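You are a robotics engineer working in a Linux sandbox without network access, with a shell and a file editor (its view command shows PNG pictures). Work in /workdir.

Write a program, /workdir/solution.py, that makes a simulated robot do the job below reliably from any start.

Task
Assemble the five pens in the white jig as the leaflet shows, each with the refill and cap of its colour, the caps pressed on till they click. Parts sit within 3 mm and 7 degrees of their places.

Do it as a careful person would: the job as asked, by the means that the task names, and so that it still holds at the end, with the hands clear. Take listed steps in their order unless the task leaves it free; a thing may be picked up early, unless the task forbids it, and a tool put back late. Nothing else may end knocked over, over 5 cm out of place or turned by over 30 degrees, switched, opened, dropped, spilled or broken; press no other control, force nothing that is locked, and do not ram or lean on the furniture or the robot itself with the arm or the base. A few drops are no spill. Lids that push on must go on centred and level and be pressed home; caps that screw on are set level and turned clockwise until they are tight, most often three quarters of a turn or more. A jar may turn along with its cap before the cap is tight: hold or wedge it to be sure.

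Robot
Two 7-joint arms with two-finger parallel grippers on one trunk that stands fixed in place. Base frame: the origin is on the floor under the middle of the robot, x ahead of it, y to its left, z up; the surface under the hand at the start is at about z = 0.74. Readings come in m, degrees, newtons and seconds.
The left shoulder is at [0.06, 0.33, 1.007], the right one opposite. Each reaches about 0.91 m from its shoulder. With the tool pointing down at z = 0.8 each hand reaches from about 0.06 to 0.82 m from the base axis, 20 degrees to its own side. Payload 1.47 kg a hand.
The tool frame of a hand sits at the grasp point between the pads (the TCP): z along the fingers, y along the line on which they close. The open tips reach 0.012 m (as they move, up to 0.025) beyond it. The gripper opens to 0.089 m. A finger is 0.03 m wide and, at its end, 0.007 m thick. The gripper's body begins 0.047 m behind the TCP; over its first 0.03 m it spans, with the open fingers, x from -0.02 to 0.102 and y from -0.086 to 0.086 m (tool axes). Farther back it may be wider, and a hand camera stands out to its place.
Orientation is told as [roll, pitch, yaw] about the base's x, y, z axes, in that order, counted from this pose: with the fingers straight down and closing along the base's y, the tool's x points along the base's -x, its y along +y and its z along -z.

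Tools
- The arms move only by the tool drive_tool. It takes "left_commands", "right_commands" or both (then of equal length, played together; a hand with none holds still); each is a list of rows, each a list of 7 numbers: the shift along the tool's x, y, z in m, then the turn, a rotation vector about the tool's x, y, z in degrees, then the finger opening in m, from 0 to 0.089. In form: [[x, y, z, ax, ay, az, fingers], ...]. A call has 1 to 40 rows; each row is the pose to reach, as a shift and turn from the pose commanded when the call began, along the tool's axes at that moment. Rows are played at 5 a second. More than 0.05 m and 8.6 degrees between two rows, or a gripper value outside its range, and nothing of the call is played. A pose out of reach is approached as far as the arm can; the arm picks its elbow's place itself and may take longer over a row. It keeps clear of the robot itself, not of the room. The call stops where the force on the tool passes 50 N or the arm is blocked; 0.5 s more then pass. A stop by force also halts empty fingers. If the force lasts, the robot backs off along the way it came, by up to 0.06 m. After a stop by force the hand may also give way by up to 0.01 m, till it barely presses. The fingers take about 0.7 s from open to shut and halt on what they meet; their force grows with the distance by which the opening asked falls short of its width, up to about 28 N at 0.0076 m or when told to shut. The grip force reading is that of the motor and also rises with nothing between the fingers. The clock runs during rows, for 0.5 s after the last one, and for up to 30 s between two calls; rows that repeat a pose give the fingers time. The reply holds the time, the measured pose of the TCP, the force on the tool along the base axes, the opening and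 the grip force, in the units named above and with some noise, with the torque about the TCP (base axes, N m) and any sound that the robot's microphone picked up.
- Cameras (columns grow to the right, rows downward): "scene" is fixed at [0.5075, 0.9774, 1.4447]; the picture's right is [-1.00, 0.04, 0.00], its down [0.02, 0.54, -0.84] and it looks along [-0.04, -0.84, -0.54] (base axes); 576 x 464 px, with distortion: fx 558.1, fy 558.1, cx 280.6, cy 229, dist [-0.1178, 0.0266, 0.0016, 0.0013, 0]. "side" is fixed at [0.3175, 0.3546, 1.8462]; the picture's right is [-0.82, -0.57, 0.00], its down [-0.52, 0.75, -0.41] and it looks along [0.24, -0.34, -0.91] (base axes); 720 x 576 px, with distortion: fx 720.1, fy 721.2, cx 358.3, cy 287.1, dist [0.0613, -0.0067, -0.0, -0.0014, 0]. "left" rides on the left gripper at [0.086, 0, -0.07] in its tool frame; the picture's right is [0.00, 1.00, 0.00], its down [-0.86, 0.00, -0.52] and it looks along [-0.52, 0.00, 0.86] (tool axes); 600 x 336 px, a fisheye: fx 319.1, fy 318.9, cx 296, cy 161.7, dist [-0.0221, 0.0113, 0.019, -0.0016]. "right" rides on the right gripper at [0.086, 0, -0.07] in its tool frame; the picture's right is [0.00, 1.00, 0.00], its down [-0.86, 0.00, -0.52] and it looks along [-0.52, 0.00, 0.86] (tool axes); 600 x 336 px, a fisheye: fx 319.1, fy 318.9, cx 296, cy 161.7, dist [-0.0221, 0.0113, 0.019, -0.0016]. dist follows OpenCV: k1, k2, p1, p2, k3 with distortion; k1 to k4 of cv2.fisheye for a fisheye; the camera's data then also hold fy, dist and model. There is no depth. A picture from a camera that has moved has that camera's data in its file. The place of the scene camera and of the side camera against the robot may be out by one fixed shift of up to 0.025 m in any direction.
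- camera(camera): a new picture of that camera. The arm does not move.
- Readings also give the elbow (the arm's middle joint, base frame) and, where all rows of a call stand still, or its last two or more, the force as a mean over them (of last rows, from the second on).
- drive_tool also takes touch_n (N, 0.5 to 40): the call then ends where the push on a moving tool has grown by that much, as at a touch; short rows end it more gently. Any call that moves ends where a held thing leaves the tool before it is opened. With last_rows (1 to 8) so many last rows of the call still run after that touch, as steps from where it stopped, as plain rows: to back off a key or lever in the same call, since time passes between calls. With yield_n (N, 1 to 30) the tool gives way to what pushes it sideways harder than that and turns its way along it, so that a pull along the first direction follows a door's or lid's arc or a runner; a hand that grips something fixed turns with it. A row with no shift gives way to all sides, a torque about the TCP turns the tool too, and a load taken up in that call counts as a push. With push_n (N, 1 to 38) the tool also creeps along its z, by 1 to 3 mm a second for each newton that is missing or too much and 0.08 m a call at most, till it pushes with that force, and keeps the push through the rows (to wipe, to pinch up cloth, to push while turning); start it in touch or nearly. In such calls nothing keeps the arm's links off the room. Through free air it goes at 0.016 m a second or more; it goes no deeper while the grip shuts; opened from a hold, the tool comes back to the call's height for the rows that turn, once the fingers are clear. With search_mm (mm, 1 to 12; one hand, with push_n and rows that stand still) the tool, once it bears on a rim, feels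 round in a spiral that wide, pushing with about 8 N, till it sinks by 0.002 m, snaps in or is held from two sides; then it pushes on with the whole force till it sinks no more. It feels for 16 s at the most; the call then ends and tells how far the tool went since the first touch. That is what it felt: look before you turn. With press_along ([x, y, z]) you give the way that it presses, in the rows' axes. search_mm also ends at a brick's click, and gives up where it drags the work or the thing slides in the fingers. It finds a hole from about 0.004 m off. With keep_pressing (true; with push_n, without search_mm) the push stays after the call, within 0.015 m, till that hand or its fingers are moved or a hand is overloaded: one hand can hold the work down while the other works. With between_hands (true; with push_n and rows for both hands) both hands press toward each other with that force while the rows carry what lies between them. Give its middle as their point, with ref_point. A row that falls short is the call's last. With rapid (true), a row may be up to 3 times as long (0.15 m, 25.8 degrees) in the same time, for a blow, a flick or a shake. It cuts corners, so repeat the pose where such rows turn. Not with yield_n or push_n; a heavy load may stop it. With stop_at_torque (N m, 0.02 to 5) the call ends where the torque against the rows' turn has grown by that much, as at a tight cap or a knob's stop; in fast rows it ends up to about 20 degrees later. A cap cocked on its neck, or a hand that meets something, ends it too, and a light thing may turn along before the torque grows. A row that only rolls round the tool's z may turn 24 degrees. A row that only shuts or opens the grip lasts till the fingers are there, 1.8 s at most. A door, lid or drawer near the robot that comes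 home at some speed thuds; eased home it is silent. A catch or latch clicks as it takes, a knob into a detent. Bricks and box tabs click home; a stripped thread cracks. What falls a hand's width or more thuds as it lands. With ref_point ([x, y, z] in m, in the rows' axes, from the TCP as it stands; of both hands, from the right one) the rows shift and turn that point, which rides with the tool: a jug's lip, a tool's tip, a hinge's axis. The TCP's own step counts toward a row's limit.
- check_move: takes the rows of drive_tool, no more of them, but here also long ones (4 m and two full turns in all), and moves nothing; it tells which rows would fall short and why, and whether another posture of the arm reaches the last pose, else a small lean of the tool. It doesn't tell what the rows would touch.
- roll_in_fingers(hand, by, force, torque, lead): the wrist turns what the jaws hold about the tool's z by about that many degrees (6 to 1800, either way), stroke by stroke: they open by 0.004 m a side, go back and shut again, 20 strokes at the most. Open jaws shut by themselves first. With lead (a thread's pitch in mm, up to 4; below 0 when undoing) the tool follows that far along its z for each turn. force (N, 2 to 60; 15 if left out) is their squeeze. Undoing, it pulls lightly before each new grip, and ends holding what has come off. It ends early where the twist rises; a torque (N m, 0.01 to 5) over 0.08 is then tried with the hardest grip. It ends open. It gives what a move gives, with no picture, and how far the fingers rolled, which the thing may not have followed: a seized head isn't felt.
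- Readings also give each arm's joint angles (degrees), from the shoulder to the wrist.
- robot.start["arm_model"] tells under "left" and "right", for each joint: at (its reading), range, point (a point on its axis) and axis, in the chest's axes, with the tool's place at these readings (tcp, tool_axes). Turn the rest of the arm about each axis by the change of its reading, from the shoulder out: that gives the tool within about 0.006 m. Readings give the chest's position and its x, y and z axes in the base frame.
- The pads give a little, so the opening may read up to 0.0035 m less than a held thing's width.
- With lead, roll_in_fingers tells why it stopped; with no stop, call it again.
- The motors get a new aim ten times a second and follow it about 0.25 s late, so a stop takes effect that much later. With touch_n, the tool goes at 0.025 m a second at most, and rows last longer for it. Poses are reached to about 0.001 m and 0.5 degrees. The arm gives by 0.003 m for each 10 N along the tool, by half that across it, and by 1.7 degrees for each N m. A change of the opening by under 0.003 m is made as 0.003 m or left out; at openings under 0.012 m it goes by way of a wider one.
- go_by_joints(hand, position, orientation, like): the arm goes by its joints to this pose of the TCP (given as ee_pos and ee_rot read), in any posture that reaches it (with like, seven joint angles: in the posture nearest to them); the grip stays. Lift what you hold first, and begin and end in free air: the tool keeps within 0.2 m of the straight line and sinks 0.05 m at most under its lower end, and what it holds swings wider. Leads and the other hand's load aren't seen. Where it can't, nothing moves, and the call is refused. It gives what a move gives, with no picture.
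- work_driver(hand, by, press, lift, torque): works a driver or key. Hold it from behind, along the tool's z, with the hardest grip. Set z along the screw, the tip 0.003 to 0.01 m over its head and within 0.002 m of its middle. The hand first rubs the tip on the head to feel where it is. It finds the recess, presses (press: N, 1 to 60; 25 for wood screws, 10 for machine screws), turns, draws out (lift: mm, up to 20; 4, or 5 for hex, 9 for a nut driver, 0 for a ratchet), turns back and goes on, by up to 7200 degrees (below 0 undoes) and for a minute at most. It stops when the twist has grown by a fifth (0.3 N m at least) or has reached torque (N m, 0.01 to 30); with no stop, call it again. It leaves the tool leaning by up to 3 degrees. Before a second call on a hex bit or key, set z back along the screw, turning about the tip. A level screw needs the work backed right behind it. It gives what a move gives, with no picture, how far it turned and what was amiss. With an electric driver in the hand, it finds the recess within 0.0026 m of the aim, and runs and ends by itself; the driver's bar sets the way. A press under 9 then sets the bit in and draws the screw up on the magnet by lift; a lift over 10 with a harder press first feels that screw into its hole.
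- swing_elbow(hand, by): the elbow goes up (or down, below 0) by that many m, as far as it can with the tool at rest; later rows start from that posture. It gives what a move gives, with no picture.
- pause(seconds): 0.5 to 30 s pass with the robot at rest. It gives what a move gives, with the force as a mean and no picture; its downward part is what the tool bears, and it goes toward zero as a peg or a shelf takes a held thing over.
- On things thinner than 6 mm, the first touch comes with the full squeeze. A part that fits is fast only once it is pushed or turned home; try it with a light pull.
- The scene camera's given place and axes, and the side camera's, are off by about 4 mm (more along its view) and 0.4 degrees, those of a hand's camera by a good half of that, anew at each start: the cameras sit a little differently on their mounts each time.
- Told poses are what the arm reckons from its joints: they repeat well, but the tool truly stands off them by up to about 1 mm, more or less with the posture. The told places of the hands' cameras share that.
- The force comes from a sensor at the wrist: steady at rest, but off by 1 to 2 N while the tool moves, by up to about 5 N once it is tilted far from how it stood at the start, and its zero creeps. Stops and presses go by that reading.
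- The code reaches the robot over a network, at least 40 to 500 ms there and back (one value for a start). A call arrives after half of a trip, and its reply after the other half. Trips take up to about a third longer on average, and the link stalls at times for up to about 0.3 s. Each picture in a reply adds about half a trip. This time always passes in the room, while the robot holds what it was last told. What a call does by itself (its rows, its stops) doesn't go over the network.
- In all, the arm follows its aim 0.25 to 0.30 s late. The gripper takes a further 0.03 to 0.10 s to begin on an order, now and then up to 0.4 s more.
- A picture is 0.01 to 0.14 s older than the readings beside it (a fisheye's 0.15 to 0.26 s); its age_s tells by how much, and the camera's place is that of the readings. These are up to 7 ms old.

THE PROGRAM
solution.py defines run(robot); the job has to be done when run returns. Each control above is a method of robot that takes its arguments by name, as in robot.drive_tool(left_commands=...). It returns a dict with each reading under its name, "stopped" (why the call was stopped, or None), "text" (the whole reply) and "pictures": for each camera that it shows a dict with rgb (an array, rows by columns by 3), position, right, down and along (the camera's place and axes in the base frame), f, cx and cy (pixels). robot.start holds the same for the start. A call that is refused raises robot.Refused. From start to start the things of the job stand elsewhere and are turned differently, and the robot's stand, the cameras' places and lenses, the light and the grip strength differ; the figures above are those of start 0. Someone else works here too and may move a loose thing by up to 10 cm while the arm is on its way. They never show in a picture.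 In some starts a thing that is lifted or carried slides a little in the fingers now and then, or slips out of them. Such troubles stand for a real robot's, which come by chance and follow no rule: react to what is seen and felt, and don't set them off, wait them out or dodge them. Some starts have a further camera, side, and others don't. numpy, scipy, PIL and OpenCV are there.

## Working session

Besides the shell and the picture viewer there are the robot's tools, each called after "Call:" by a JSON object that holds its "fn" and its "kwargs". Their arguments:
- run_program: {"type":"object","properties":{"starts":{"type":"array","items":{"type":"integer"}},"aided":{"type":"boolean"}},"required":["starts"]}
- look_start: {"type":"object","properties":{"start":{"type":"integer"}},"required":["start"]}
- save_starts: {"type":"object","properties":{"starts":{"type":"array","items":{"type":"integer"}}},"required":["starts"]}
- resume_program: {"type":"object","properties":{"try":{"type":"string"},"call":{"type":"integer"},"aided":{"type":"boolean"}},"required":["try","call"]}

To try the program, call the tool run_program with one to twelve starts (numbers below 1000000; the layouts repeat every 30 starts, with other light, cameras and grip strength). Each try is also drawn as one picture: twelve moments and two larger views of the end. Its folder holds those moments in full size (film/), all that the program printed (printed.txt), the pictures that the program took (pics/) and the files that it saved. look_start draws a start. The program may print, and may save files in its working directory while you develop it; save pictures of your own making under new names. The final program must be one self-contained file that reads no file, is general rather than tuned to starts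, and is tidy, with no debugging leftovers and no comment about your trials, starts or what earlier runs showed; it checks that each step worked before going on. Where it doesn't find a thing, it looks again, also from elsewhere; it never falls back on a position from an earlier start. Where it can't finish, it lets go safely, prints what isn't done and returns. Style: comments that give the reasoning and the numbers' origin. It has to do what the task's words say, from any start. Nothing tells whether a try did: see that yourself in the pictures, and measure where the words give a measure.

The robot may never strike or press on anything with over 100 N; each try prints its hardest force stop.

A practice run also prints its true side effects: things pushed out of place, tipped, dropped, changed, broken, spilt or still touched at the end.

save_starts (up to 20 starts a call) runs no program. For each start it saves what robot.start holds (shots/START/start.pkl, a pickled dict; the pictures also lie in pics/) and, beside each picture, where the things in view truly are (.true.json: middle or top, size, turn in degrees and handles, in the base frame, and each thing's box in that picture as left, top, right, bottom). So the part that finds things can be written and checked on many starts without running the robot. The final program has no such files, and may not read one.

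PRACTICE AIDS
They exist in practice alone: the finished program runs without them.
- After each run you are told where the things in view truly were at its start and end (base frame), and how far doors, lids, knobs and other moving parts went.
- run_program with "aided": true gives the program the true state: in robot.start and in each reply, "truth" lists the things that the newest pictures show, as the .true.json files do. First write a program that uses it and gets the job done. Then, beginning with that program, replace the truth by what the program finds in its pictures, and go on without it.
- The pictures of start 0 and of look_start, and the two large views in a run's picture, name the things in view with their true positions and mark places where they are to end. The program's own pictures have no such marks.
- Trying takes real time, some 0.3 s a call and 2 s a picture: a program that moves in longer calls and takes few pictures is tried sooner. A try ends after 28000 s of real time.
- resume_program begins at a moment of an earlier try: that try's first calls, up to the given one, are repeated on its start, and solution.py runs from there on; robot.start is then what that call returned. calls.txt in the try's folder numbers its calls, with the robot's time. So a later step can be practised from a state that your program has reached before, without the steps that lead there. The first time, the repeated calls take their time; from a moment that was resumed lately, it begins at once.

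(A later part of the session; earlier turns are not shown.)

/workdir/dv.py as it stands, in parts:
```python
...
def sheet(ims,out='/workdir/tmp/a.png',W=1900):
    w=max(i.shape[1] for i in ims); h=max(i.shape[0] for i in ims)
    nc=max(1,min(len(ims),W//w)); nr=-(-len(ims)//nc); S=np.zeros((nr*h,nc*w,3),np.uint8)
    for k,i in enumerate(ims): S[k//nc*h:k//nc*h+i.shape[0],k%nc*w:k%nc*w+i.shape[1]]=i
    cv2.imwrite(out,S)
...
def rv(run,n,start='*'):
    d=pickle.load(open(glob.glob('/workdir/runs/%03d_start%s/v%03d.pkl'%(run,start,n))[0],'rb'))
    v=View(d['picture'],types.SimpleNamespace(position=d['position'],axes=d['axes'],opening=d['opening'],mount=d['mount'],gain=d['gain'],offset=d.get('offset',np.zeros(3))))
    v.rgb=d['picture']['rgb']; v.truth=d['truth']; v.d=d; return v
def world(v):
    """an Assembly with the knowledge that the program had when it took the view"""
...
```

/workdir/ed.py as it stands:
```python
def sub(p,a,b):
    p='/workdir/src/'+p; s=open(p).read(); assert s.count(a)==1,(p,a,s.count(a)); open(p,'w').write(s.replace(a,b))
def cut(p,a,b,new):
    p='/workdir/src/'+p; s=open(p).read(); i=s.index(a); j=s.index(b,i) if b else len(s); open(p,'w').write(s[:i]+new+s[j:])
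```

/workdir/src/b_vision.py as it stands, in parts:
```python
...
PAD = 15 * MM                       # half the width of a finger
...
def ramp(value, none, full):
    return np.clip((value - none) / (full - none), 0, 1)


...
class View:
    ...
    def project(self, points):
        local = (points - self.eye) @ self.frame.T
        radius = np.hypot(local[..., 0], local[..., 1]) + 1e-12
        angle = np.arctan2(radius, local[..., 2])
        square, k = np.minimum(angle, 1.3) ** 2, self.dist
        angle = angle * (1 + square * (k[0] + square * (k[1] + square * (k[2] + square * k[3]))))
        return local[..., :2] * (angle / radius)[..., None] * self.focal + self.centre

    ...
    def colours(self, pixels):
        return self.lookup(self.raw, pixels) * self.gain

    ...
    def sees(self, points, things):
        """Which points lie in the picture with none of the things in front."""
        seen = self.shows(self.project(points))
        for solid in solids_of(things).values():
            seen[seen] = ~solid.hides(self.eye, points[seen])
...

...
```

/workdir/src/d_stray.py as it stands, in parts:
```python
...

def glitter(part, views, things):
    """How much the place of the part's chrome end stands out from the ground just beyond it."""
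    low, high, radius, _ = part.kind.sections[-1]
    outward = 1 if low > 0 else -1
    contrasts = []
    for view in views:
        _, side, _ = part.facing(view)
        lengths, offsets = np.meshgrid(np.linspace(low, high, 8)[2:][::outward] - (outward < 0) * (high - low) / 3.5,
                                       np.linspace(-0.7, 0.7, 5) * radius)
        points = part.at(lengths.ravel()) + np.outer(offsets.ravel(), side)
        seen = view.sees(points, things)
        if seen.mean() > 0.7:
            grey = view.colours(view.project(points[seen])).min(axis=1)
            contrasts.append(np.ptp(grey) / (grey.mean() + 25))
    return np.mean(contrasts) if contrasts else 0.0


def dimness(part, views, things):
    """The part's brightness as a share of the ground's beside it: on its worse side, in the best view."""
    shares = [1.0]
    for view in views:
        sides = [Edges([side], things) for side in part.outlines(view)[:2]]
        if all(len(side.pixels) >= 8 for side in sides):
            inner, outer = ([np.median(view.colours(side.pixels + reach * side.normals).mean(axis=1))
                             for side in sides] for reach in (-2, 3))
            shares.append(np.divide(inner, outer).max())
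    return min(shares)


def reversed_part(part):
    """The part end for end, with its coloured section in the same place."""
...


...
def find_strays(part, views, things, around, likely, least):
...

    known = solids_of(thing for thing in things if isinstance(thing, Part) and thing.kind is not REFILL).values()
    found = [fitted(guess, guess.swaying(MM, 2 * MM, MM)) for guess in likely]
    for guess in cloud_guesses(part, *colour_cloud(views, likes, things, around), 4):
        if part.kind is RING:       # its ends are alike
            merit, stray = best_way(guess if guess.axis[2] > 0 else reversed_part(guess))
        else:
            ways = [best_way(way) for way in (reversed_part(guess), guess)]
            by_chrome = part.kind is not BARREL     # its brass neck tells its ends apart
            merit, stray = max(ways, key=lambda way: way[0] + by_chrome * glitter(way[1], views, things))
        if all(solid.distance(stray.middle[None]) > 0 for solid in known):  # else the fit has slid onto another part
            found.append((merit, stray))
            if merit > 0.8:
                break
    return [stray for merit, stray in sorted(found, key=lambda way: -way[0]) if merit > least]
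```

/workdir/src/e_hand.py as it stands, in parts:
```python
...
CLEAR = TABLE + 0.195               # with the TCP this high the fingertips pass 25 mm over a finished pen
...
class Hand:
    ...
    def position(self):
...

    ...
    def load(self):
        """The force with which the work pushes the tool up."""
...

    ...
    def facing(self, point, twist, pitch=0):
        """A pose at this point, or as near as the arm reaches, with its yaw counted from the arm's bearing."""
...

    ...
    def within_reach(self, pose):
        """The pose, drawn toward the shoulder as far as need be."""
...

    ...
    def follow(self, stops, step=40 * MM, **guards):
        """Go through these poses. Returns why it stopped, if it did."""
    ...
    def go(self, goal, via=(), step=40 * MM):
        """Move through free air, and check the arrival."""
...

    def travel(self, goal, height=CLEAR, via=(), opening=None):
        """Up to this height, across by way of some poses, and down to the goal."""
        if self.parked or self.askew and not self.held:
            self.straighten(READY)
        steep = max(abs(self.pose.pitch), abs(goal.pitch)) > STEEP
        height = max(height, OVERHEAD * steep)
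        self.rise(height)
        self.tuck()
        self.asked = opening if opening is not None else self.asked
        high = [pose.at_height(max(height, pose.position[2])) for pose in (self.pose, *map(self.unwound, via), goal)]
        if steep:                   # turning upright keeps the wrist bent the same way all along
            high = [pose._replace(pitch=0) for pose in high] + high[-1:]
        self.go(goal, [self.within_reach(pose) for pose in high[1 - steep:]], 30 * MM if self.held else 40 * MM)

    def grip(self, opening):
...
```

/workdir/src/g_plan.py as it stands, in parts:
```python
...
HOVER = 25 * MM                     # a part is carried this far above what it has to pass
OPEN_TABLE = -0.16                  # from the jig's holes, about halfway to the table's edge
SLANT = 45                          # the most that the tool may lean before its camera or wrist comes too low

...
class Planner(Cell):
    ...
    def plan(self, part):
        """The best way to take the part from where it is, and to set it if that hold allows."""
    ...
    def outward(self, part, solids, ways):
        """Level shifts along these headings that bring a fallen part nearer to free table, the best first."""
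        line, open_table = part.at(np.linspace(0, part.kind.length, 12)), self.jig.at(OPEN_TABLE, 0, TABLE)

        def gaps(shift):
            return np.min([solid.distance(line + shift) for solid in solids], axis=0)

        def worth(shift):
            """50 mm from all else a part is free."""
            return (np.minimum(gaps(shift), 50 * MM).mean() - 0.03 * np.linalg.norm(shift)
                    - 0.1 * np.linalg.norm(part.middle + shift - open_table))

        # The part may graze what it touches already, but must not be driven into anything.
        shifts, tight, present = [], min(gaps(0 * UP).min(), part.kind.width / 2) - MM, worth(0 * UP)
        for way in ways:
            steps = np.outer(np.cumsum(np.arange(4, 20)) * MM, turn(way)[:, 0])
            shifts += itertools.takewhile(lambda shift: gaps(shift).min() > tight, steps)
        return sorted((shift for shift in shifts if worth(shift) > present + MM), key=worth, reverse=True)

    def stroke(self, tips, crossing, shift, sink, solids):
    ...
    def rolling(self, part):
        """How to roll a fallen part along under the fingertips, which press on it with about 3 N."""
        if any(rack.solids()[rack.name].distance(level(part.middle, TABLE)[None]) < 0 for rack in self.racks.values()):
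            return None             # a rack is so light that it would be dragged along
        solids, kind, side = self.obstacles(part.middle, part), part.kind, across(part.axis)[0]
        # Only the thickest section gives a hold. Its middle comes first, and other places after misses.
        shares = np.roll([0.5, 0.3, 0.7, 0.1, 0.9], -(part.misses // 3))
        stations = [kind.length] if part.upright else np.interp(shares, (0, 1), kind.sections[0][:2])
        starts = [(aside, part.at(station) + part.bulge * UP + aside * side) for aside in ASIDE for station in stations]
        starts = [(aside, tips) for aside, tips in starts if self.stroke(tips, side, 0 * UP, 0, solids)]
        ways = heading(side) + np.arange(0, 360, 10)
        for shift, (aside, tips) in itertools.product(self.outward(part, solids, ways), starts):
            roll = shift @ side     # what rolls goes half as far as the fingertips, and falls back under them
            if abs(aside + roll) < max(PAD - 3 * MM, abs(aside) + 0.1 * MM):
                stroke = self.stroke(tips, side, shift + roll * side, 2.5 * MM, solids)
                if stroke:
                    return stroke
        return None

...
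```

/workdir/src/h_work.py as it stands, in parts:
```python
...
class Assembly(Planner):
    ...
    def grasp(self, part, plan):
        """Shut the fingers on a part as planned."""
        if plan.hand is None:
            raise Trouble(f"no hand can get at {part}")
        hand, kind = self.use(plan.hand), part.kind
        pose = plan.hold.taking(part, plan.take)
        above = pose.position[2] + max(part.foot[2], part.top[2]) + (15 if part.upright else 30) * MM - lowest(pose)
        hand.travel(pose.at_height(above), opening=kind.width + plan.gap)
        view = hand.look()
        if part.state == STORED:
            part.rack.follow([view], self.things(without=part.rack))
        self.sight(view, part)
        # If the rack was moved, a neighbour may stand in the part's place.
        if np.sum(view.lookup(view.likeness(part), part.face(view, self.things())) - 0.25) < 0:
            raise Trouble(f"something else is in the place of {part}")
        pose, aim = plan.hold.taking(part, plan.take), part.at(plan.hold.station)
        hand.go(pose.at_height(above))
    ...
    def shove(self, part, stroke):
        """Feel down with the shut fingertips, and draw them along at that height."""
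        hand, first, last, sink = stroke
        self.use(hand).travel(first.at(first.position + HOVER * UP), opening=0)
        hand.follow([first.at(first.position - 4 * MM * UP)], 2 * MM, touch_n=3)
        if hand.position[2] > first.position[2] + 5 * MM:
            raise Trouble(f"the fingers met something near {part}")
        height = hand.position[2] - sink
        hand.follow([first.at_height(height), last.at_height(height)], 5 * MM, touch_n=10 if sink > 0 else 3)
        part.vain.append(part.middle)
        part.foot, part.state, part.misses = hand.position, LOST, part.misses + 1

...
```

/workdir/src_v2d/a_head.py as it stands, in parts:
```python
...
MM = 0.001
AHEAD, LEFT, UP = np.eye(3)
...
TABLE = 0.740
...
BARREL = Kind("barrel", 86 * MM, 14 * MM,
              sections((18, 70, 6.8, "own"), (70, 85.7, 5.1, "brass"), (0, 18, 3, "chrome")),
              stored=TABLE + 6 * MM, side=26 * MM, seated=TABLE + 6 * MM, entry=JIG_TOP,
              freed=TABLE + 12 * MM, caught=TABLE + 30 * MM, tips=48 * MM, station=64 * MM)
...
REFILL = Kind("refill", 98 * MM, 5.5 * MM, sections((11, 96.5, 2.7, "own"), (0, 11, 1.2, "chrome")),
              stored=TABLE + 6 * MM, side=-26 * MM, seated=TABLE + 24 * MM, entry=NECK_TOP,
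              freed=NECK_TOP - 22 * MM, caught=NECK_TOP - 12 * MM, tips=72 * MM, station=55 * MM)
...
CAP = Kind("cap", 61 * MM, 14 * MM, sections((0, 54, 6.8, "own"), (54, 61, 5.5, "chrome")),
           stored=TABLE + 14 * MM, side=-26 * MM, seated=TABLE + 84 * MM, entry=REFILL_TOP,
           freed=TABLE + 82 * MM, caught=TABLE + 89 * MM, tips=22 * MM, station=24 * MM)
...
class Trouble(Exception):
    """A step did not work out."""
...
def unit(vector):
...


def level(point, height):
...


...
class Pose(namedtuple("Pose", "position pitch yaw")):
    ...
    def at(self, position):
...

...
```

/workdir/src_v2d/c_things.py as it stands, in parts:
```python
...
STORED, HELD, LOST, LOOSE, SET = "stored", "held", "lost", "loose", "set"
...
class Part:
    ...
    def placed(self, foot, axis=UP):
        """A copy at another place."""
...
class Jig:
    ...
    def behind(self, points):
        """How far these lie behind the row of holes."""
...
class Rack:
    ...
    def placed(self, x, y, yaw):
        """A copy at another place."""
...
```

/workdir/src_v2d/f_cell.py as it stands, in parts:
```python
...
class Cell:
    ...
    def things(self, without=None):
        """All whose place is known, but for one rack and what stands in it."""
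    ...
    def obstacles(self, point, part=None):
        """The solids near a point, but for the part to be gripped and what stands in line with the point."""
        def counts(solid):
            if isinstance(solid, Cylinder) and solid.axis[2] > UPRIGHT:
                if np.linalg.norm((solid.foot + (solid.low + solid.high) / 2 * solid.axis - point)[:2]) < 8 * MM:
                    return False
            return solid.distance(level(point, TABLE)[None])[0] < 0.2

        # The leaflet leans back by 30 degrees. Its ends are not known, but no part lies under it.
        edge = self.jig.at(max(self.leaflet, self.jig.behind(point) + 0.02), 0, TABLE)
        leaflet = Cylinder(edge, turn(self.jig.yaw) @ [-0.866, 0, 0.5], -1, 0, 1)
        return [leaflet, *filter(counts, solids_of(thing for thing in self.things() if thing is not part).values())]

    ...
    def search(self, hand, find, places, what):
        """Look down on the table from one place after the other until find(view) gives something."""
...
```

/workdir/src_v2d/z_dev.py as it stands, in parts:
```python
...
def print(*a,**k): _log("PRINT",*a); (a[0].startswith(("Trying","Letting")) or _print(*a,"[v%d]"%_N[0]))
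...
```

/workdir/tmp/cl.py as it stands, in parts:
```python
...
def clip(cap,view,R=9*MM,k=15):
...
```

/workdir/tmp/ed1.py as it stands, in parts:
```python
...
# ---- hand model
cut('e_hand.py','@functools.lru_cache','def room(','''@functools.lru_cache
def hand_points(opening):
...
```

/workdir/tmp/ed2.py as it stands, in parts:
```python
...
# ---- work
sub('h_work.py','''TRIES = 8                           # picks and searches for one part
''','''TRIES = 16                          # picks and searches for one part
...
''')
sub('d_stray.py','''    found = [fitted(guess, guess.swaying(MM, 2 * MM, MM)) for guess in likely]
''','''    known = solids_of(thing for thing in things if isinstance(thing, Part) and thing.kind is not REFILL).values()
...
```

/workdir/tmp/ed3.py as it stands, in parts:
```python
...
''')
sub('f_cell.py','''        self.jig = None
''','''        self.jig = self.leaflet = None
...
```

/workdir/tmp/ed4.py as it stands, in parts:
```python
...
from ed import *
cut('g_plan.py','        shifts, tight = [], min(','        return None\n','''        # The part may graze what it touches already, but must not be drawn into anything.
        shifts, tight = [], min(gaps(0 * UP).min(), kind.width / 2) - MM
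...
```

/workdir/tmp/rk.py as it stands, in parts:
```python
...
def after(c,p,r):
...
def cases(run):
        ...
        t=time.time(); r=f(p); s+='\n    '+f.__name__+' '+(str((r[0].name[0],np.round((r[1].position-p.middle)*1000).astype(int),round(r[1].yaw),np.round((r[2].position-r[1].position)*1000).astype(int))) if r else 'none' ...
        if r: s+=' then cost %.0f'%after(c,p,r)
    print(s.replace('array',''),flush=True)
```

```bash
cd /workdir && cat > tmp/t26.py <<'E'
import sys; sys.path.insert(0,'/workdir')
from dv import *
import re
C=[]
for d in sorted(glob.glob('/workdir/runs/02[0235689]_start*')):
    run=int(d[14:17]); st=d.split('start')[1]; n=None; seen=0
    if not os.path.exists(d+'/log.txt'): continue
    for l in open(d+'/log.txt'):
        m=re.search(r'strays (\d+) ',l)
        if m: n=int(m[1])
        m=re.search(r'seek the refill of pen (\d) -> True .*\[loose mid \[(.*?)\] ax \[(.*?)\]\]true-est \[(.*?)\]',l)
        if m and seen<3:
            mid=np.array(m[2].split(),float); ax=unit(np.array(m[3].split(),float)); e=np.array(m[4].split(),float)
            if abs(ax[2])>0.7: continue
            V=[rv(run,n+i,st) for i in range(4)]
            if np.linalg.norm((V[0].position-mid)[:2])>0.06: continue
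            seen+=1; c=world(V[0]); p=[p for p in c.parts if p.kind is REFILL and p.pen==int(m[1])-1][0]; p.state=LOST; th=c.things()
            a=p.placed(mid-ax*0.049,ax); b=reversed_part(a)
            if abs(e@ax)>5: a,b=b,a
            C.append(('%d:%s:%d p%s'%(run,st,n,m[1]),a,b,V,th))
def tip(part,views,things,lo,hi,gap):
    out=[]
    for view in views:
        side=part.facing(view)[1]
        pts=part.at(np.linspace(lo,hi,8)*MM)[:,None]+np.outer(np.arange(-8,9)*0.5*MM,side)
        if view.sees(pts.reshape(-1,3),things).all():
            g=view.colours(view.project(pts)).mean(axis=2)
            g=np.median(g,axis=0)
            out.append(np.abs(2*g[gap:-gap]-g[:-2*gap]-g[2*gap:]).max()/(g.mean()+25))
    return np.mean(out) if out else np.nan
for par in ((1,8,3),(1,8,4),(3,9,3),(2,7,3),(3,9,4)):
    R=sorted((round(float(tip(a,V,th,*par)-tip(b,V,th,*par)),2),round(float(tip(a,V,th,*par)),2),k) for k,a,b,V,th in C)
    print(par,[r for r in R if r[0]==r[0]][:6],np.nanmedian([r[0] for r in R]),np.nanmedian([r[1] for r in R]),[r for r in R if r[0]!=r[0]])
ims=[]
for k,a,b,V,th in C:
    if k.split()[0] in ('26:26:63','23:16:94','23:19:88','29:76:84'):
        for v in V:
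            for q in (a,b):
                u=v.project(q.at(5*MM)).astype(int); im=cv2.getRectSubPix(v.rgb,(56,56),(float(u[0]),float(u[1]))); ims.append(cv2.resize(im[...,::-1],None,fx=4,fy=4,interpolation=cv2.INTER_CUBIC))
sheet(ims)
E
python3 tmp/t26.py
```

```text
(1, 8, 3) [(0.08, 0.11, '20:9:116 p5'), (0.34, 0.38, '20:9:107 p5'), (0.13, 0.13, '25:25:76 p1'), (0.15, 0.17, '25:25:68 p1'), (0.15, 0.18, '23:16:94 p1'), (0.19, 0.21, '20:9:125 p5')] 0.29 0.32 [(nan, 0.59, '20:11:101 p4'), (nan, 0.67, '20:11:110 p4'), (nan, 0.74, '20:11:119 p4'), (nan, 0.77, '22:24:78 p5'), (nan, nan, '22:24:86 p5'), (nan, nan, '22:24:94 p5'), (nan, 0.16, '25:25:60 p1'), (nan, 0.38, '26:30:79 p2'), (nan, nan, '26:32:135 p4'), (nan, nan, '29:80:70 p5')]
(1, 8, 4) [(0.11, 0.15, '20:9:116 p5'), (0.39, 0.43, '20:9:107 p5'), (0.15, 0.17, '25:25:76 p1'), (0.18, 0.22, '23:16:94 p1'), (0.19, 0.21, '25:25:68 p1'), (0.22, 0.24, '25:48:81 p3')] 0.33 0.37 [(nan, 0.62, '20:11:101 p4'), (nan, 0.71, '20:11:110 p4'), (nan, 0.79, '20:11:119 p4'), (nan, 0.88, '22:24:78 p5'), (nan, nan, '22:24:86 p5'), (nan, nan, '22:24:94 p5'), (nan, 0.21, '25:25:60 p1'), (nan, 0.43, '26:30:79 p2'), (nan, nan, '26:32:135 p4'), (nan, nan, '29:80:70 p5')]
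(3, 9, 3) [(0.52, 0.65, '20:11:101 p4'), (0.06, 0.12, '20:9:116 p5'), (0.13, 0.19, '23:16:94 p1'), (0.15, 0.17, '25:25:76 p1'), (0.18, 0.23, '23:20:64 p4'), (0.19, 0.21, '25:25:68 p1')] 0.32 0.36 [(nan, 0.73, '20:11:110 p4'), (nan, 0.89, '22:24:78 p5'), (nan, nan, '22:24:86 p5'), (nan, nan, '22:24:94 p5'), (nan, 0.17, '25:25:60 p1'), (nan, 0.39, '26:30:79 p2'), (nan, nan, '29:80:70 p5')]
(2, 7, 3) [(0.08, 0.11, '20:9:116 p5'), (0.35, 0.38, '20:9:107 p5'), (0.14, 0.15, '25:25:76 p1'), (0.15, 0.17, '25:25:68 p1'), (0.17, 0.2, '23:16:94 p1'), (0.2, 0.21, '20:9:125 p5')] 0.305 0.34 [(nan, 0.6, '20:11:101 p4'), (nan, 0.68, '20:11:110 p4'), (nan, 0.77, '20:11:119 p4'), (nan, 0.85, '22:24:78 p5'), (nan, nan, '22:24:86 p5'), (nan, nan, '22:24:94 p5'), (nan, 0.18, '25:25:60 p1'), (nan, 0.39, '26:30:79 p2'), (nan, nan, '26:32:135 p4'), (nan, nan, '29:80:70 p5')]
(3, 9, 4) [(0.53, 0.7, '20:11:101 p4'), (0.08, 0.16, '20:9:116 p5'), (0.15, 0.23, '23:16:94 p1'), (0.17, 0.21, '25:48:81 p3'), (0.19, 0.21, '25:25:76 p1'), (0.19, 0.25, '23:19:88 p3')] 0.35 0.39 [(nan, 0.77, '20:11:110 p4'), (nan, 1.01, '22:24:78 p5'), (nan, nan, '22:24:86 p5'), (nan, nan, '22:24:94 p5'), (nan, 0.24, '25:25:60 p1'), (nan, 0.46, '26:30:79 p2'), (nan, nan, '29:80:70 p5')]
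```

View /workdir/tmp/a.png

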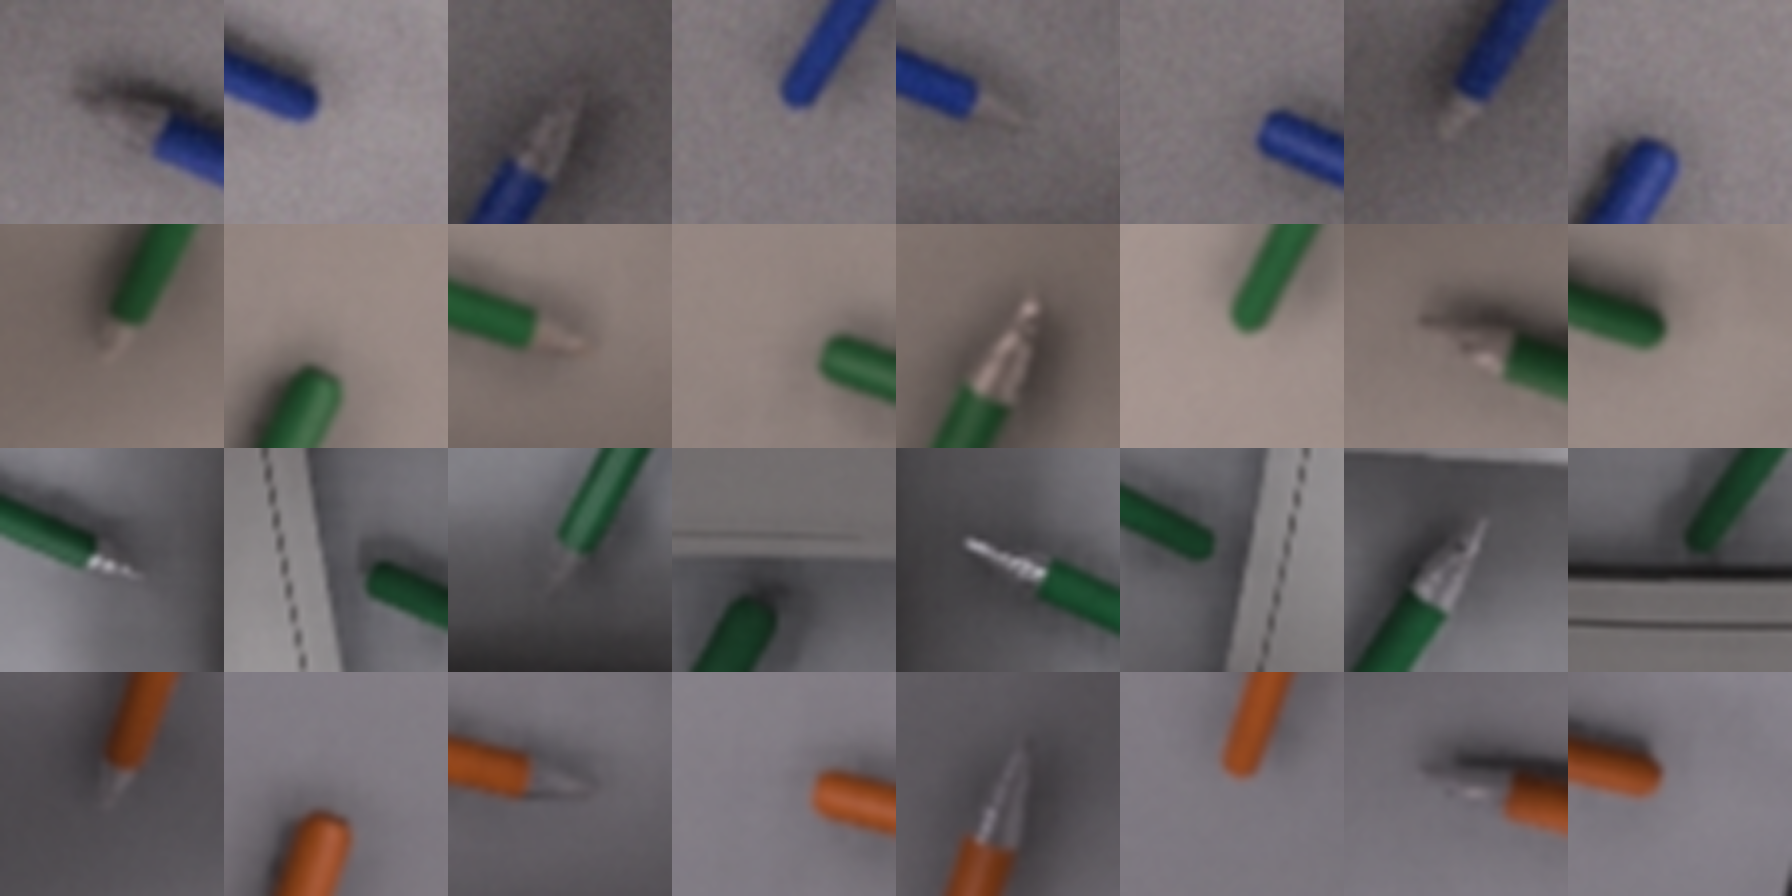

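```bash
cd /workdir && python3 - <<'E'
from ed import *
cut('d_stray.py','def glitter(','def dimness(','''def right_way_round(part, views, things):
    """From 0 to 1, how much the part's foot looks like one: a cap's dark bore, or a refill's chrome point."""
    votes = []
    for view in views:
        near, side, _ = part.facing(view)
        if part.kind is CAP:
            spots = np.linspace(-2.5, 2.5, 3) * MM
            points = part.foot + np.outer(spots, near)[:, None] + np.outer(spots, side)
        else:
            points = part.at(np.linspace(3, 9, 8) * MM)[:, None] + np.outer(np.linspace(-4, 4, 17) * MM, side)
        if not view.sees(points.reshape(-1, 3), things).all():
            continue
        colours = view.colours(view.project(points))
        if part.kind is REFILL:     # a line 4 mm wide stands out by over 0.15, a soft shadow by 0.05
            grey = np.median(colours.mean(axis=2), axis=0)
            votes.append(ramp(np.abs(2 * grey[4:-4] - grey[:-8] - grey[8:]).max() / (grey.mean() + 25), 0.05, 0.25))
        elif unit(part.foot - view.eye) @ part.axis > 0.15:     # the bore has under 30 grey levels, chrome over 60
            votes.append(ramp(np.median(colours.min(axis=2)), 60, 30))
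    return np.mean(votes) if votes else 0.4


''')
sub('d_stray.py','''            by_chrome = part.kind is not BARREL     # its brass neck tells its ends apart
            merit, stray = max(ways, key=lambda way: way[0] + by_chrome * glitter(way[1], views, things))
''','''            weight = 0 if part.kind is BARREL else 0.4      # its brass neck tells its ends apart
            merit, stray = max(ways, key=lambda way: way[0] + weight * right_way_round(way[1], views, things))
''')
sub('g_plan.py','''        for shift, (aside, tips) in itertools.product(self.outward(part, solids, ways), starts):
''','''        choices = itertools.product(self.outward(part, solids, ways), starts)
        for shift, (aside, tips) in sorted(choices, key=lambda choice: abs(choice[1][0]) > PAD / 2):    # edges slip
''')
E
cat >> tmp/t26.py <<'E'
R=sorted((round(float(right_way_round(a,V,th)-right_way_round(b,V,th)),2),k) for k,a,b,V,th in C); print(R[:12])
E
sed -i 's/^for par in .*/for par in ():/' tmp/t26.py; python3 tmp/t26.py
sed -e "s/print('%d:%s:%d p%s'.*/print('%d:%s:%d %.1f'%(run,st,n,right_way_round(a,V,th)-right_way_round(b,V,th)),end=' | ') if right_way_round(a,V,th)-right_way_round(b,V,th)<0.55 else 0/" tmp/t24.py > tmp/t27.py; python3 tmp/t27.py
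```

```text
[(-0.6, '22:24:86 p5'), (0.0, '22:24:94 p5'), (0.1, '20:11:119 p4'), (0.31, '20:9:116 p5'), (0.39, '26:32:127 p4'), (0.4, '20:11:101 p4'), (0.4, '29:80:70 p5'), (0.41, '23:15:71 p4'), (0.47, '25:25:60 p1'), (0.52, '26:30:79 p2'), (0.59, '26:26:63 p3'), (0.6, '20:11:110 p4')]
22:2:126 0.4 | 22:2:134 0.4 | 22:2:142 0.4 | 23:14:154 -1.0 | 23:18:164 0.4 | 26:31:117 0.4 | 26:48:131 0.4 | 28:65:138 0.4 | 28:65:148 0.4 | 28:68:163 -1.0 | 29:76:131 -1.0 | 29:76:147 -1.0 | 29:76:163 -1.0 | 29:84:138 -0.4 | 
```

```bash
cd /workdir && cp src/d_stray.py tmp/d_stray.keep && python3 - <<'E'
from ed import *
sub('d_stray.py','''            votes.append(ramp(np.abs(2 * grey[4:-4] - grey[:-8] - grey[8:]).max() / (grey.mean() + 25), 0.05, 0.25))
''','''            steps = (grey[4:-4] - [grey[:-8], grey[8:]]) / (grey.mean() + 25)
            votes.append(ramp(max(steps.min(axis=0).max(), -steps.max(axis=0).min()), 0.015, 0.08))
''')
E
python3 tmp/t26.py; python3 raw.py 22:24 1.5 - 86 87 88 89
```

```text
[(-0.6, '22:24:86 p5'), (0.0, '22:24:94 p5'), (0.09, '20:9:116 p5'), (0.26, '22:7:67 p4'), (0.26, '22:9:87 p5'), (0.33, '25:21:71 p3'), (0.35, '26:30:79 p2'), (0.37, '25:48:81 p3'), (0.37, '29:83:412 p2'), (0.39, '22:11:116 p4'), (0.4, '29:80:70 p5'), (0.43, '23:19:88 p3')]
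```

View /workdir/tmp/a.png

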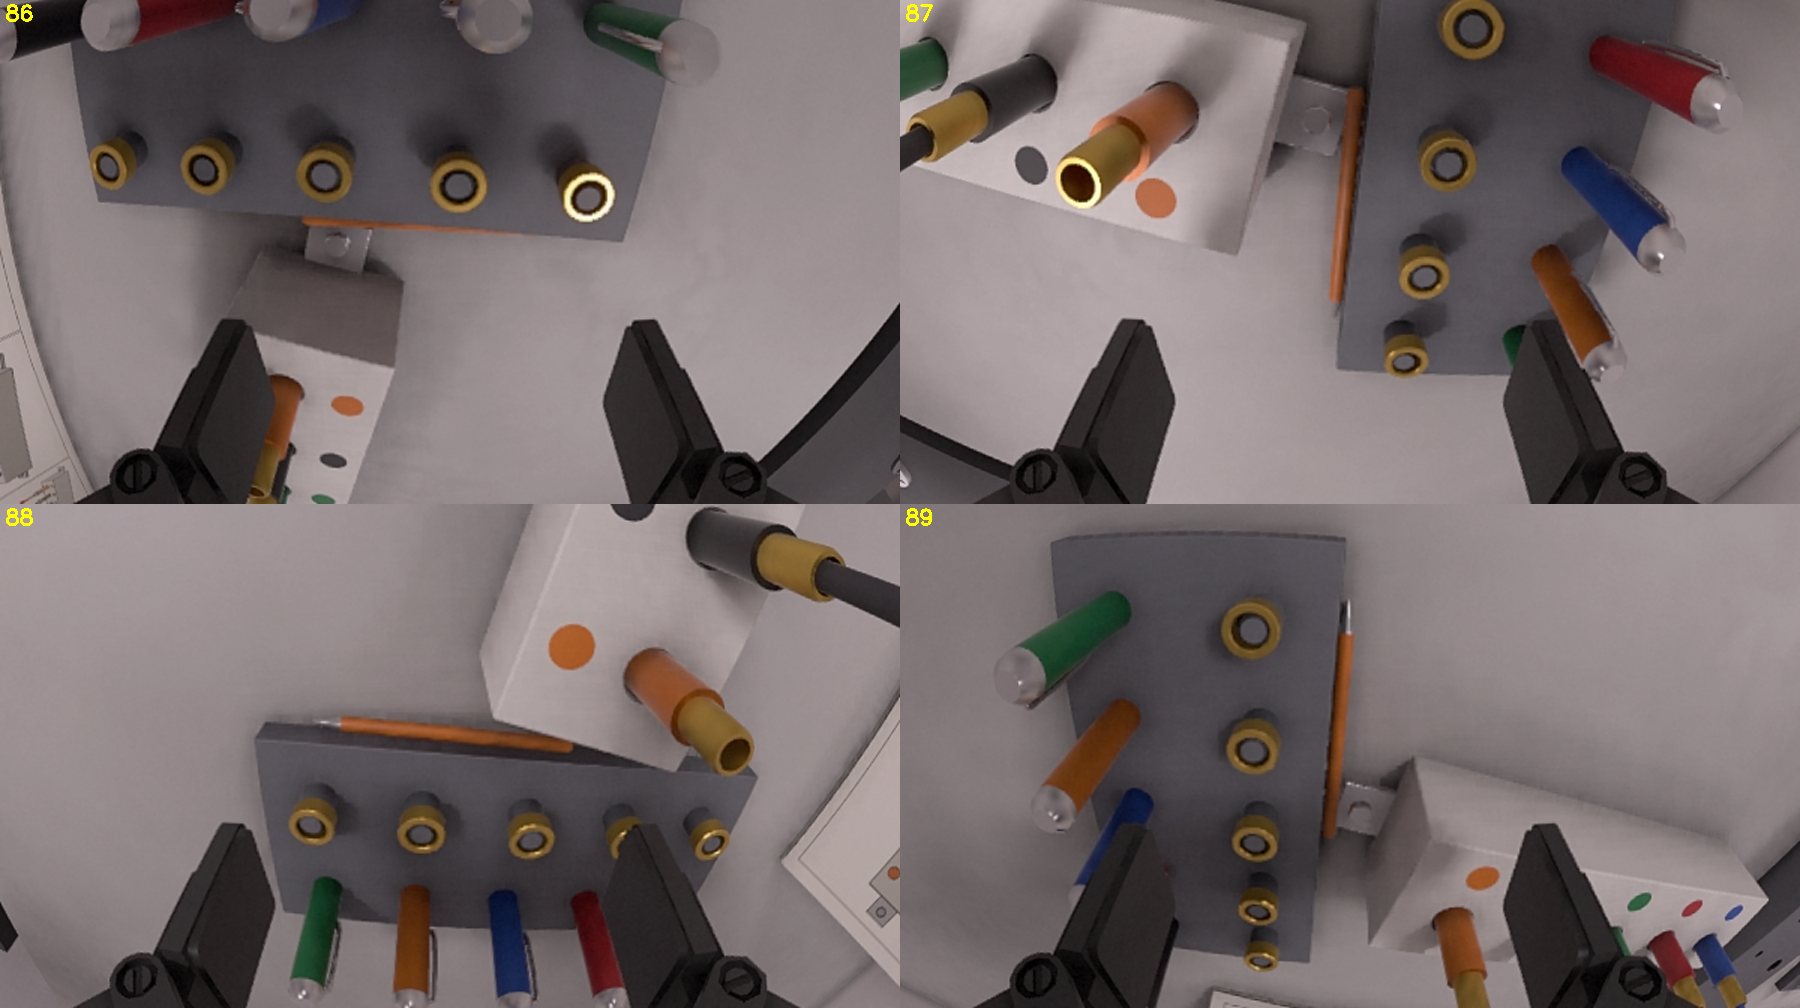

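```bash
cd /workdir && cp tmp/d_stray.keep src/d_stray.py && python3 - <<'E'
from ed import *
sub('f_cell.py','''        # The leaflet leans back by 30 degrees. Its ends are not known, but no part lies under it.
        edge = self.jig.at(max(self.leaflet, self.jig.behind(point) + 0.02), 0, TABLE)
''','''        # The leaflet leans back by 30 degrees. Its ends are not known, but no part lies under it. Where that
        # caution has left no way to a fallen part, more room is assumed, and the hand finds out by touch.
        leeway = np.interp(part.misses, (2, 6), (0.02, 0.08)) if part and part.state == LOOSE else 0.02
        edge = self.jig.at(max(self.leaflet, self.jig.behind(point) + leeway), 0, TABLE)
''')
sub('e_hand.py','''    def travel(self, goal, height=CLEAR, via=(), opening=None):
        """Up to this height, across by way of some poses, and down to the goal."""
''','''    def travel(self, goal, height=CLEAR, via=(), opening=None, wary=False):
        """Up to this height, across by way of some poses, and down to the goal; if wary, by touch."""
''')
sub('e_hand.py','''        self.go(goal, [self.within_reach(pose) for pose in high[1 - steep:]], 30 * MM if self.held else 40 * MM)
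''','''        stops = [self.within_reach(pose) for pose in high[1 - steep:]] + [goal] * (not wary)
        self.go(stops[-1], stops[:-1], 30 * MM if self.held else 40 * MM)
        if wary and self.follow([goal], 8 * MM, touch_n=4):
            raise Trouble(f"the {self.name} hand met something above {goal.position.round(3)}")
''')
sub('h_work.py','''opening=kind.width + plan.gap)
        view''','''opening=kind.width + plan.gap, wary=part.state == LOOSE)
        view''')
sub('h_work.py','''first.at(first.position + HOVER * UP), opening=0)''','''first.at(first.position + HOVER * UP), opening=0, wary=True)''')
E
awk 'length>120 {print FILENAME": "FNR": "length}' src/[a-y]_*.py
cat > tmp/t28.py <<'E'
import sys; sys.path.insert(0,'/workdir'); sys.path.insert(0,'/workdir/tmp')
from rk import *
for run,S in ((29,('83','85')),(25,('25',))):
  for st,n,c,p,cost in cases(run):
    if st in S and cost>60:
      for m in (1,3,4,6):
        p.misses=m
        s='%d:%s:%d m%d %s %s ax%s cost %.0f'%(run,st,n,m,p.kind.name,np.round((p.middle-level(c.jig.middle,TABLE))*1000).astype(int),p.axis.round(1),c.plan(p).cost)
        for f in (c.pushing,c.rolling):
            r=f(p); s+='  '+f.__name__+' '+(str((r[0].name[0],np.round((r[1].position-p.middle)*1000).astype(int),round(r[1].yaw),np.round((r[2].position-r[1].position)*1000).astype(int))) if r else 'none')
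            if r: s+=' then cost %.0f'%after(c,p,r)
        print(s.replace('array',''),flush=True)
E
python3 tmp/t28.py
```

```text
29:83:44 m1 barrel [ 41 -50   7] ax[ 0. -1. -0.] cost inf  pushing none  rolling ('r', ([ 0, -1, 32]), 3, ([13,  6,  0])) then cost inf
29:83:44 m3 barrel [ 41 -50   7] ax[ 0. -1. -0.] cost inf  pushing ('r', ([ 3, 54, 18]), 3, ([  5, -75,   0])) then cost 39  rolling ('r', ([  1, -11,  32]), 3, ([19, 12,  0])) then cost inf
29:83:44 m4 barrel [ 41 -50   7] ax[ 0. -1. -0.] cost inf  pushing ('r', ([ 3, 54, 18]), 3, ([  5, -75,   0])) then cost 33  rolling ('r', ([  1, -11,  32]), 3, ([23, -8,  0])) then cost inf
29:83:44 m6 barrel [ 41 -50   7] ax[ 0. -1. -0.] cost inf  pushing ('l', ([ 3, 54, 18]), -177, ([  5, -75,   0])) then cost 39  rolling ('l', ([  1, -11,  32]), -177, ([23, -8,  0])) then cost inf
29:83:406 m1 refill [-136  113    3] ax[-1.  -0.2  0. ] cost 63  pushing ('l', ([60, -1, 22]), -80, ([-148,  -26,    0])) then cost 22  rolling ('l', ([-5, -1, 28]), -80, ([-145,  -25,    0])) then cost 22
29:83:406 m3 refill [-136  113    3] ax[-1.  -0.2  0. ] cost 61  pushing ('l', ([60, -1, 22]), -80, ([-148,  -26,    0])) then cost 26  rolling ('l', ([-22,  -4,  28]), -80, ([-145,  -25,    0])) then cost 26
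29:83:406 m4 refill [-136  113    3] ax[-1.  -0.2  0. ] cost 73  pushing ('l', ([60, -1, 22]), -80, ([-148,  -26,    0])) then cost 22  rolling ('l', ([-22,  -4,  28]), -80, ([-145,  -25,    0])) then cost 22
29:83:406 m6 refill [-136  113    3] ax[-1.  -0.2  0. ] cost 65  pushing ('l', ([60, -1, 22]), -80, ([-148,  -26,    0])) then cost 31  rolling ('l', ([-22,  -4,  28]), -80, ([-145,  -25,    0])) then cost 31Traceback (most recent call last):
  File "/workdir/tmp/t28.py", line 5, in <module>
    if st in S and cost>60:
                   ^^^^^^^
TypeError: '>' not supported between instances of 'NoneType' and 'int'
```

```bash
cd /workdir && cat > tmp/t29.py <<'E'
import sys; sys.path.insert(0,'/workdir')
from dv import *
ims=[]
for st in (65,67,76,77,78,79,80,81,82,83,84,85):
    best=None
    for f in sorted(glob.glob('/workdir/runs/029_start%d/v*.pkl'%st))[::1]:
        d=pickle.load(open(f,'rb'))
        s=d['position'][0]-0.5*d['position'][2]+0.2*d['picture']['along'][0]
        if best is None or s<best[0]: best=s,int(f[-7:-4])
    v=rv(29,best[1],st); pts,col,seen=v.plan(TABLE,(0.35,0),0.3,2*MM); im=(np.clip(col,0,255)*seen[...,None]).astype(np.uint8)[::-1,::-1,::-1].copy()
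    for x in (0.2,0.25,0.3): r=int((0.65-x)/0.002); cv2.line(im,(0,r),(20,r),(0,255,255),1)
    cv2.putText(im,'%d jig %.3f'%(st,v.d['jig'][0]),(5,20),0,0.6,(0,255,255),1); ims.append(im)
sheet(ims,W=1200)
E
python3 tmp/t29.py
```

```text
(no output)
```

View /workdir/tmp/a.png

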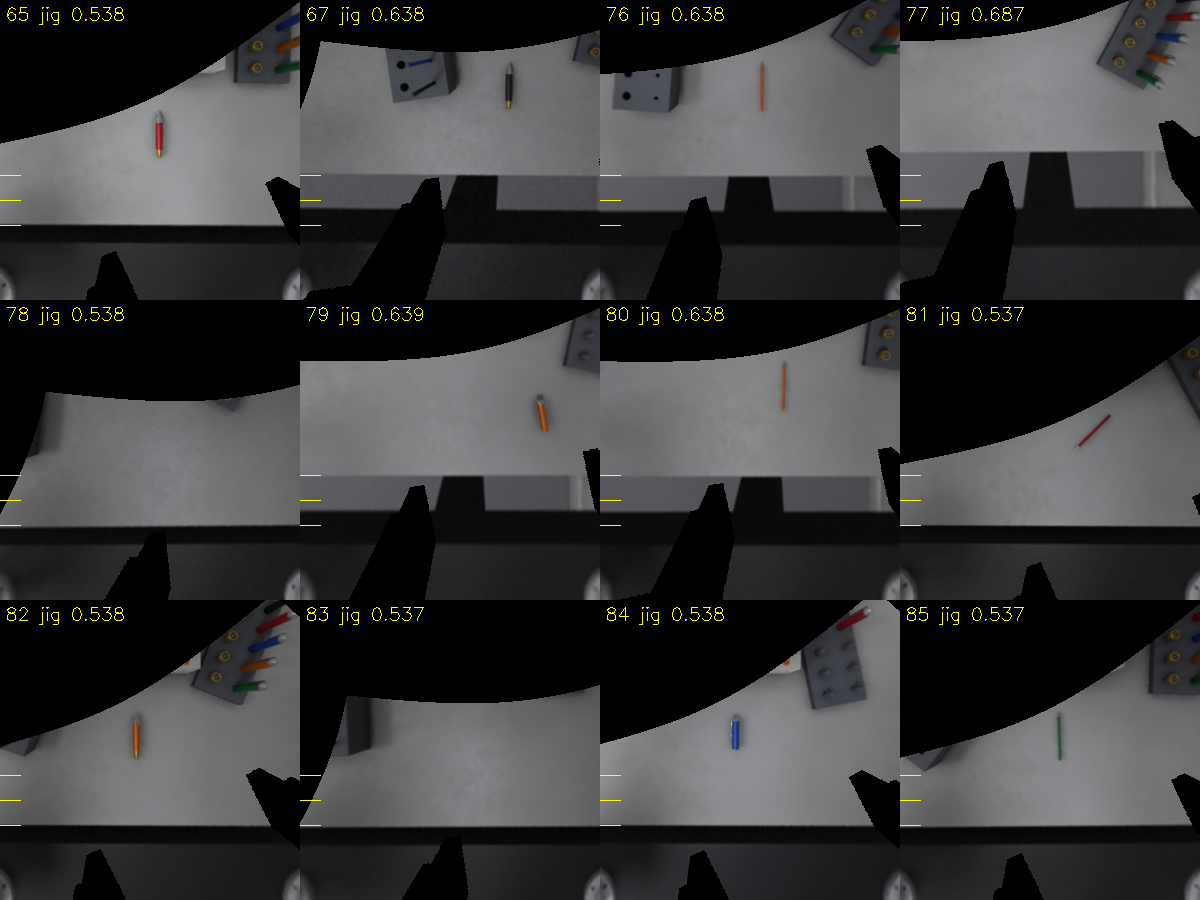

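```bash
cd /workdir && python3 - <<'E'
from ed import *
sub('g_plan.py','''OPEN_TABLE = -0.16                  # from the jig's holes, about halfway to the table's edge
''','''OPEN_TABLE, BRINK = -0.16, -0.25    # from the jig's holes: halfway to the table's edge, and 90 mm short of it
''')
sub('g_plan.py','''        return sorted((shift for shift in shifts if worth(shift) > present + MM), key=worth, reverse=True)
''','''        shifts = [shift for shift in shifts if self.jig.behind(part.middle + shift) > BRINK]
        return sorted((shift for shift in shifts if worth(shift) > present + MM), key=worth, reverse=True)
''')
E
./exp.sh e3; cat tmp/dr.py; python3 tmp/dr.py 29 | cut -c1-150 | tail -70 | awk '{printf "%s; ",$0}' | sed 's/  */ /g'
```

```text
import glob,re,sys,numpy as np,pickle
for d in sorted(glob.glob('runs/%03d_start*'%int(sys.argv[1]))):
    L=open(d+'/log.txt').read().split('\n'); j=pickle.load(open(d+'/v020.pkl','rb'))['jig']; out=[]
    for i,l in enumerate(L):
        if 'slipped out' in l and 'TROUBLE' in l:
            forced=any('FORCED' in x for x in L[i-3:i]); name=l.split()[3]
            for x in L[i:]:
                if ' seek ' in x:
                    m=re.search(r'\[(\w+) mid \[(.*?)\] ax \[(.*?)\]',x); p=np.array(m[2].split(),float); a=np.array(m[3].split(),float)
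                    out.append('%s%s %s(%d,%d,%d)%s'%('' if forced else '*',name,m[1][:2],*((p-[j[0],j[1],0.74])*1000),'^' if abs(a[2])>.9 else '/' if abs(a[2])>.15 else '')); break
    print(d[9:],' | '.join(out))
start65 barrel lo(-88,24,7) | refill lo(-92,106,3) | ring lo(-104,-50,4)^ | cap st(88,-224,44)^; start67 barrel lo(-58,-73,7) | refill lo(-71,-8,2) | ring lo(-99,-72,4)^ | cap lo(13,-207,44)^; start76 barrel lo(-94,107,7) | refill lo(-107,-144,2) | ring lo(-75,119,4)^ | cap lo(-101,-52,9); start77 barrel lo(-49,229,45) | refill lo(-149,38,2) | ring lo(-102,-89,4)^ | cap lo(-92,-74,7); start78 barrel lo(-94,-36,7) | refill lo(-83,85,2) | ring lo(-45,-5,8) | cap lo(-52,-80,30)^; start79 barrel lo(-111,114,7) | refill lo(-94,32,2) | ring lo(18,-139,4)^ | cap lo(-214,-110,10); start80 barrel lo(-130,90,7) | refill lo(-21,158,2) | ring lo(-238,-105,4)^ | cap lo(-102,-19,30)^; start81 barrel lo(-101,-9,8) | refill lo(-161,-20,4) | ring lo(-60,10,4)^ | cap lo(-15,-216,22); start82 barrel lo(0,-39,48)^ | *barrel lo(-215,-134,7) | *barrel lo(183,-43,7) | refill lo(-115,135,2) | ring lo(-151,-15,4)^ | cap lo(-30,-174,44)^; start83 barrel lo(41,-49,7) | refill lo(-136,113,2) | ring lo(-97,-127,4)^; start84 barrel lo(-120,8,7) | refill lo(-130,-80,3) | ring lo(-117,-108,4)^ | cap lo(-38,-197,21); start85 barrel lo(0,0,48)^ | refill lo(-144,-5,2) | *refill lo(-158,0,2) | ring lo(0,79,79)^ | cap lo(-66,-63,7) | *cap lo(-42,-138,7); 
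```

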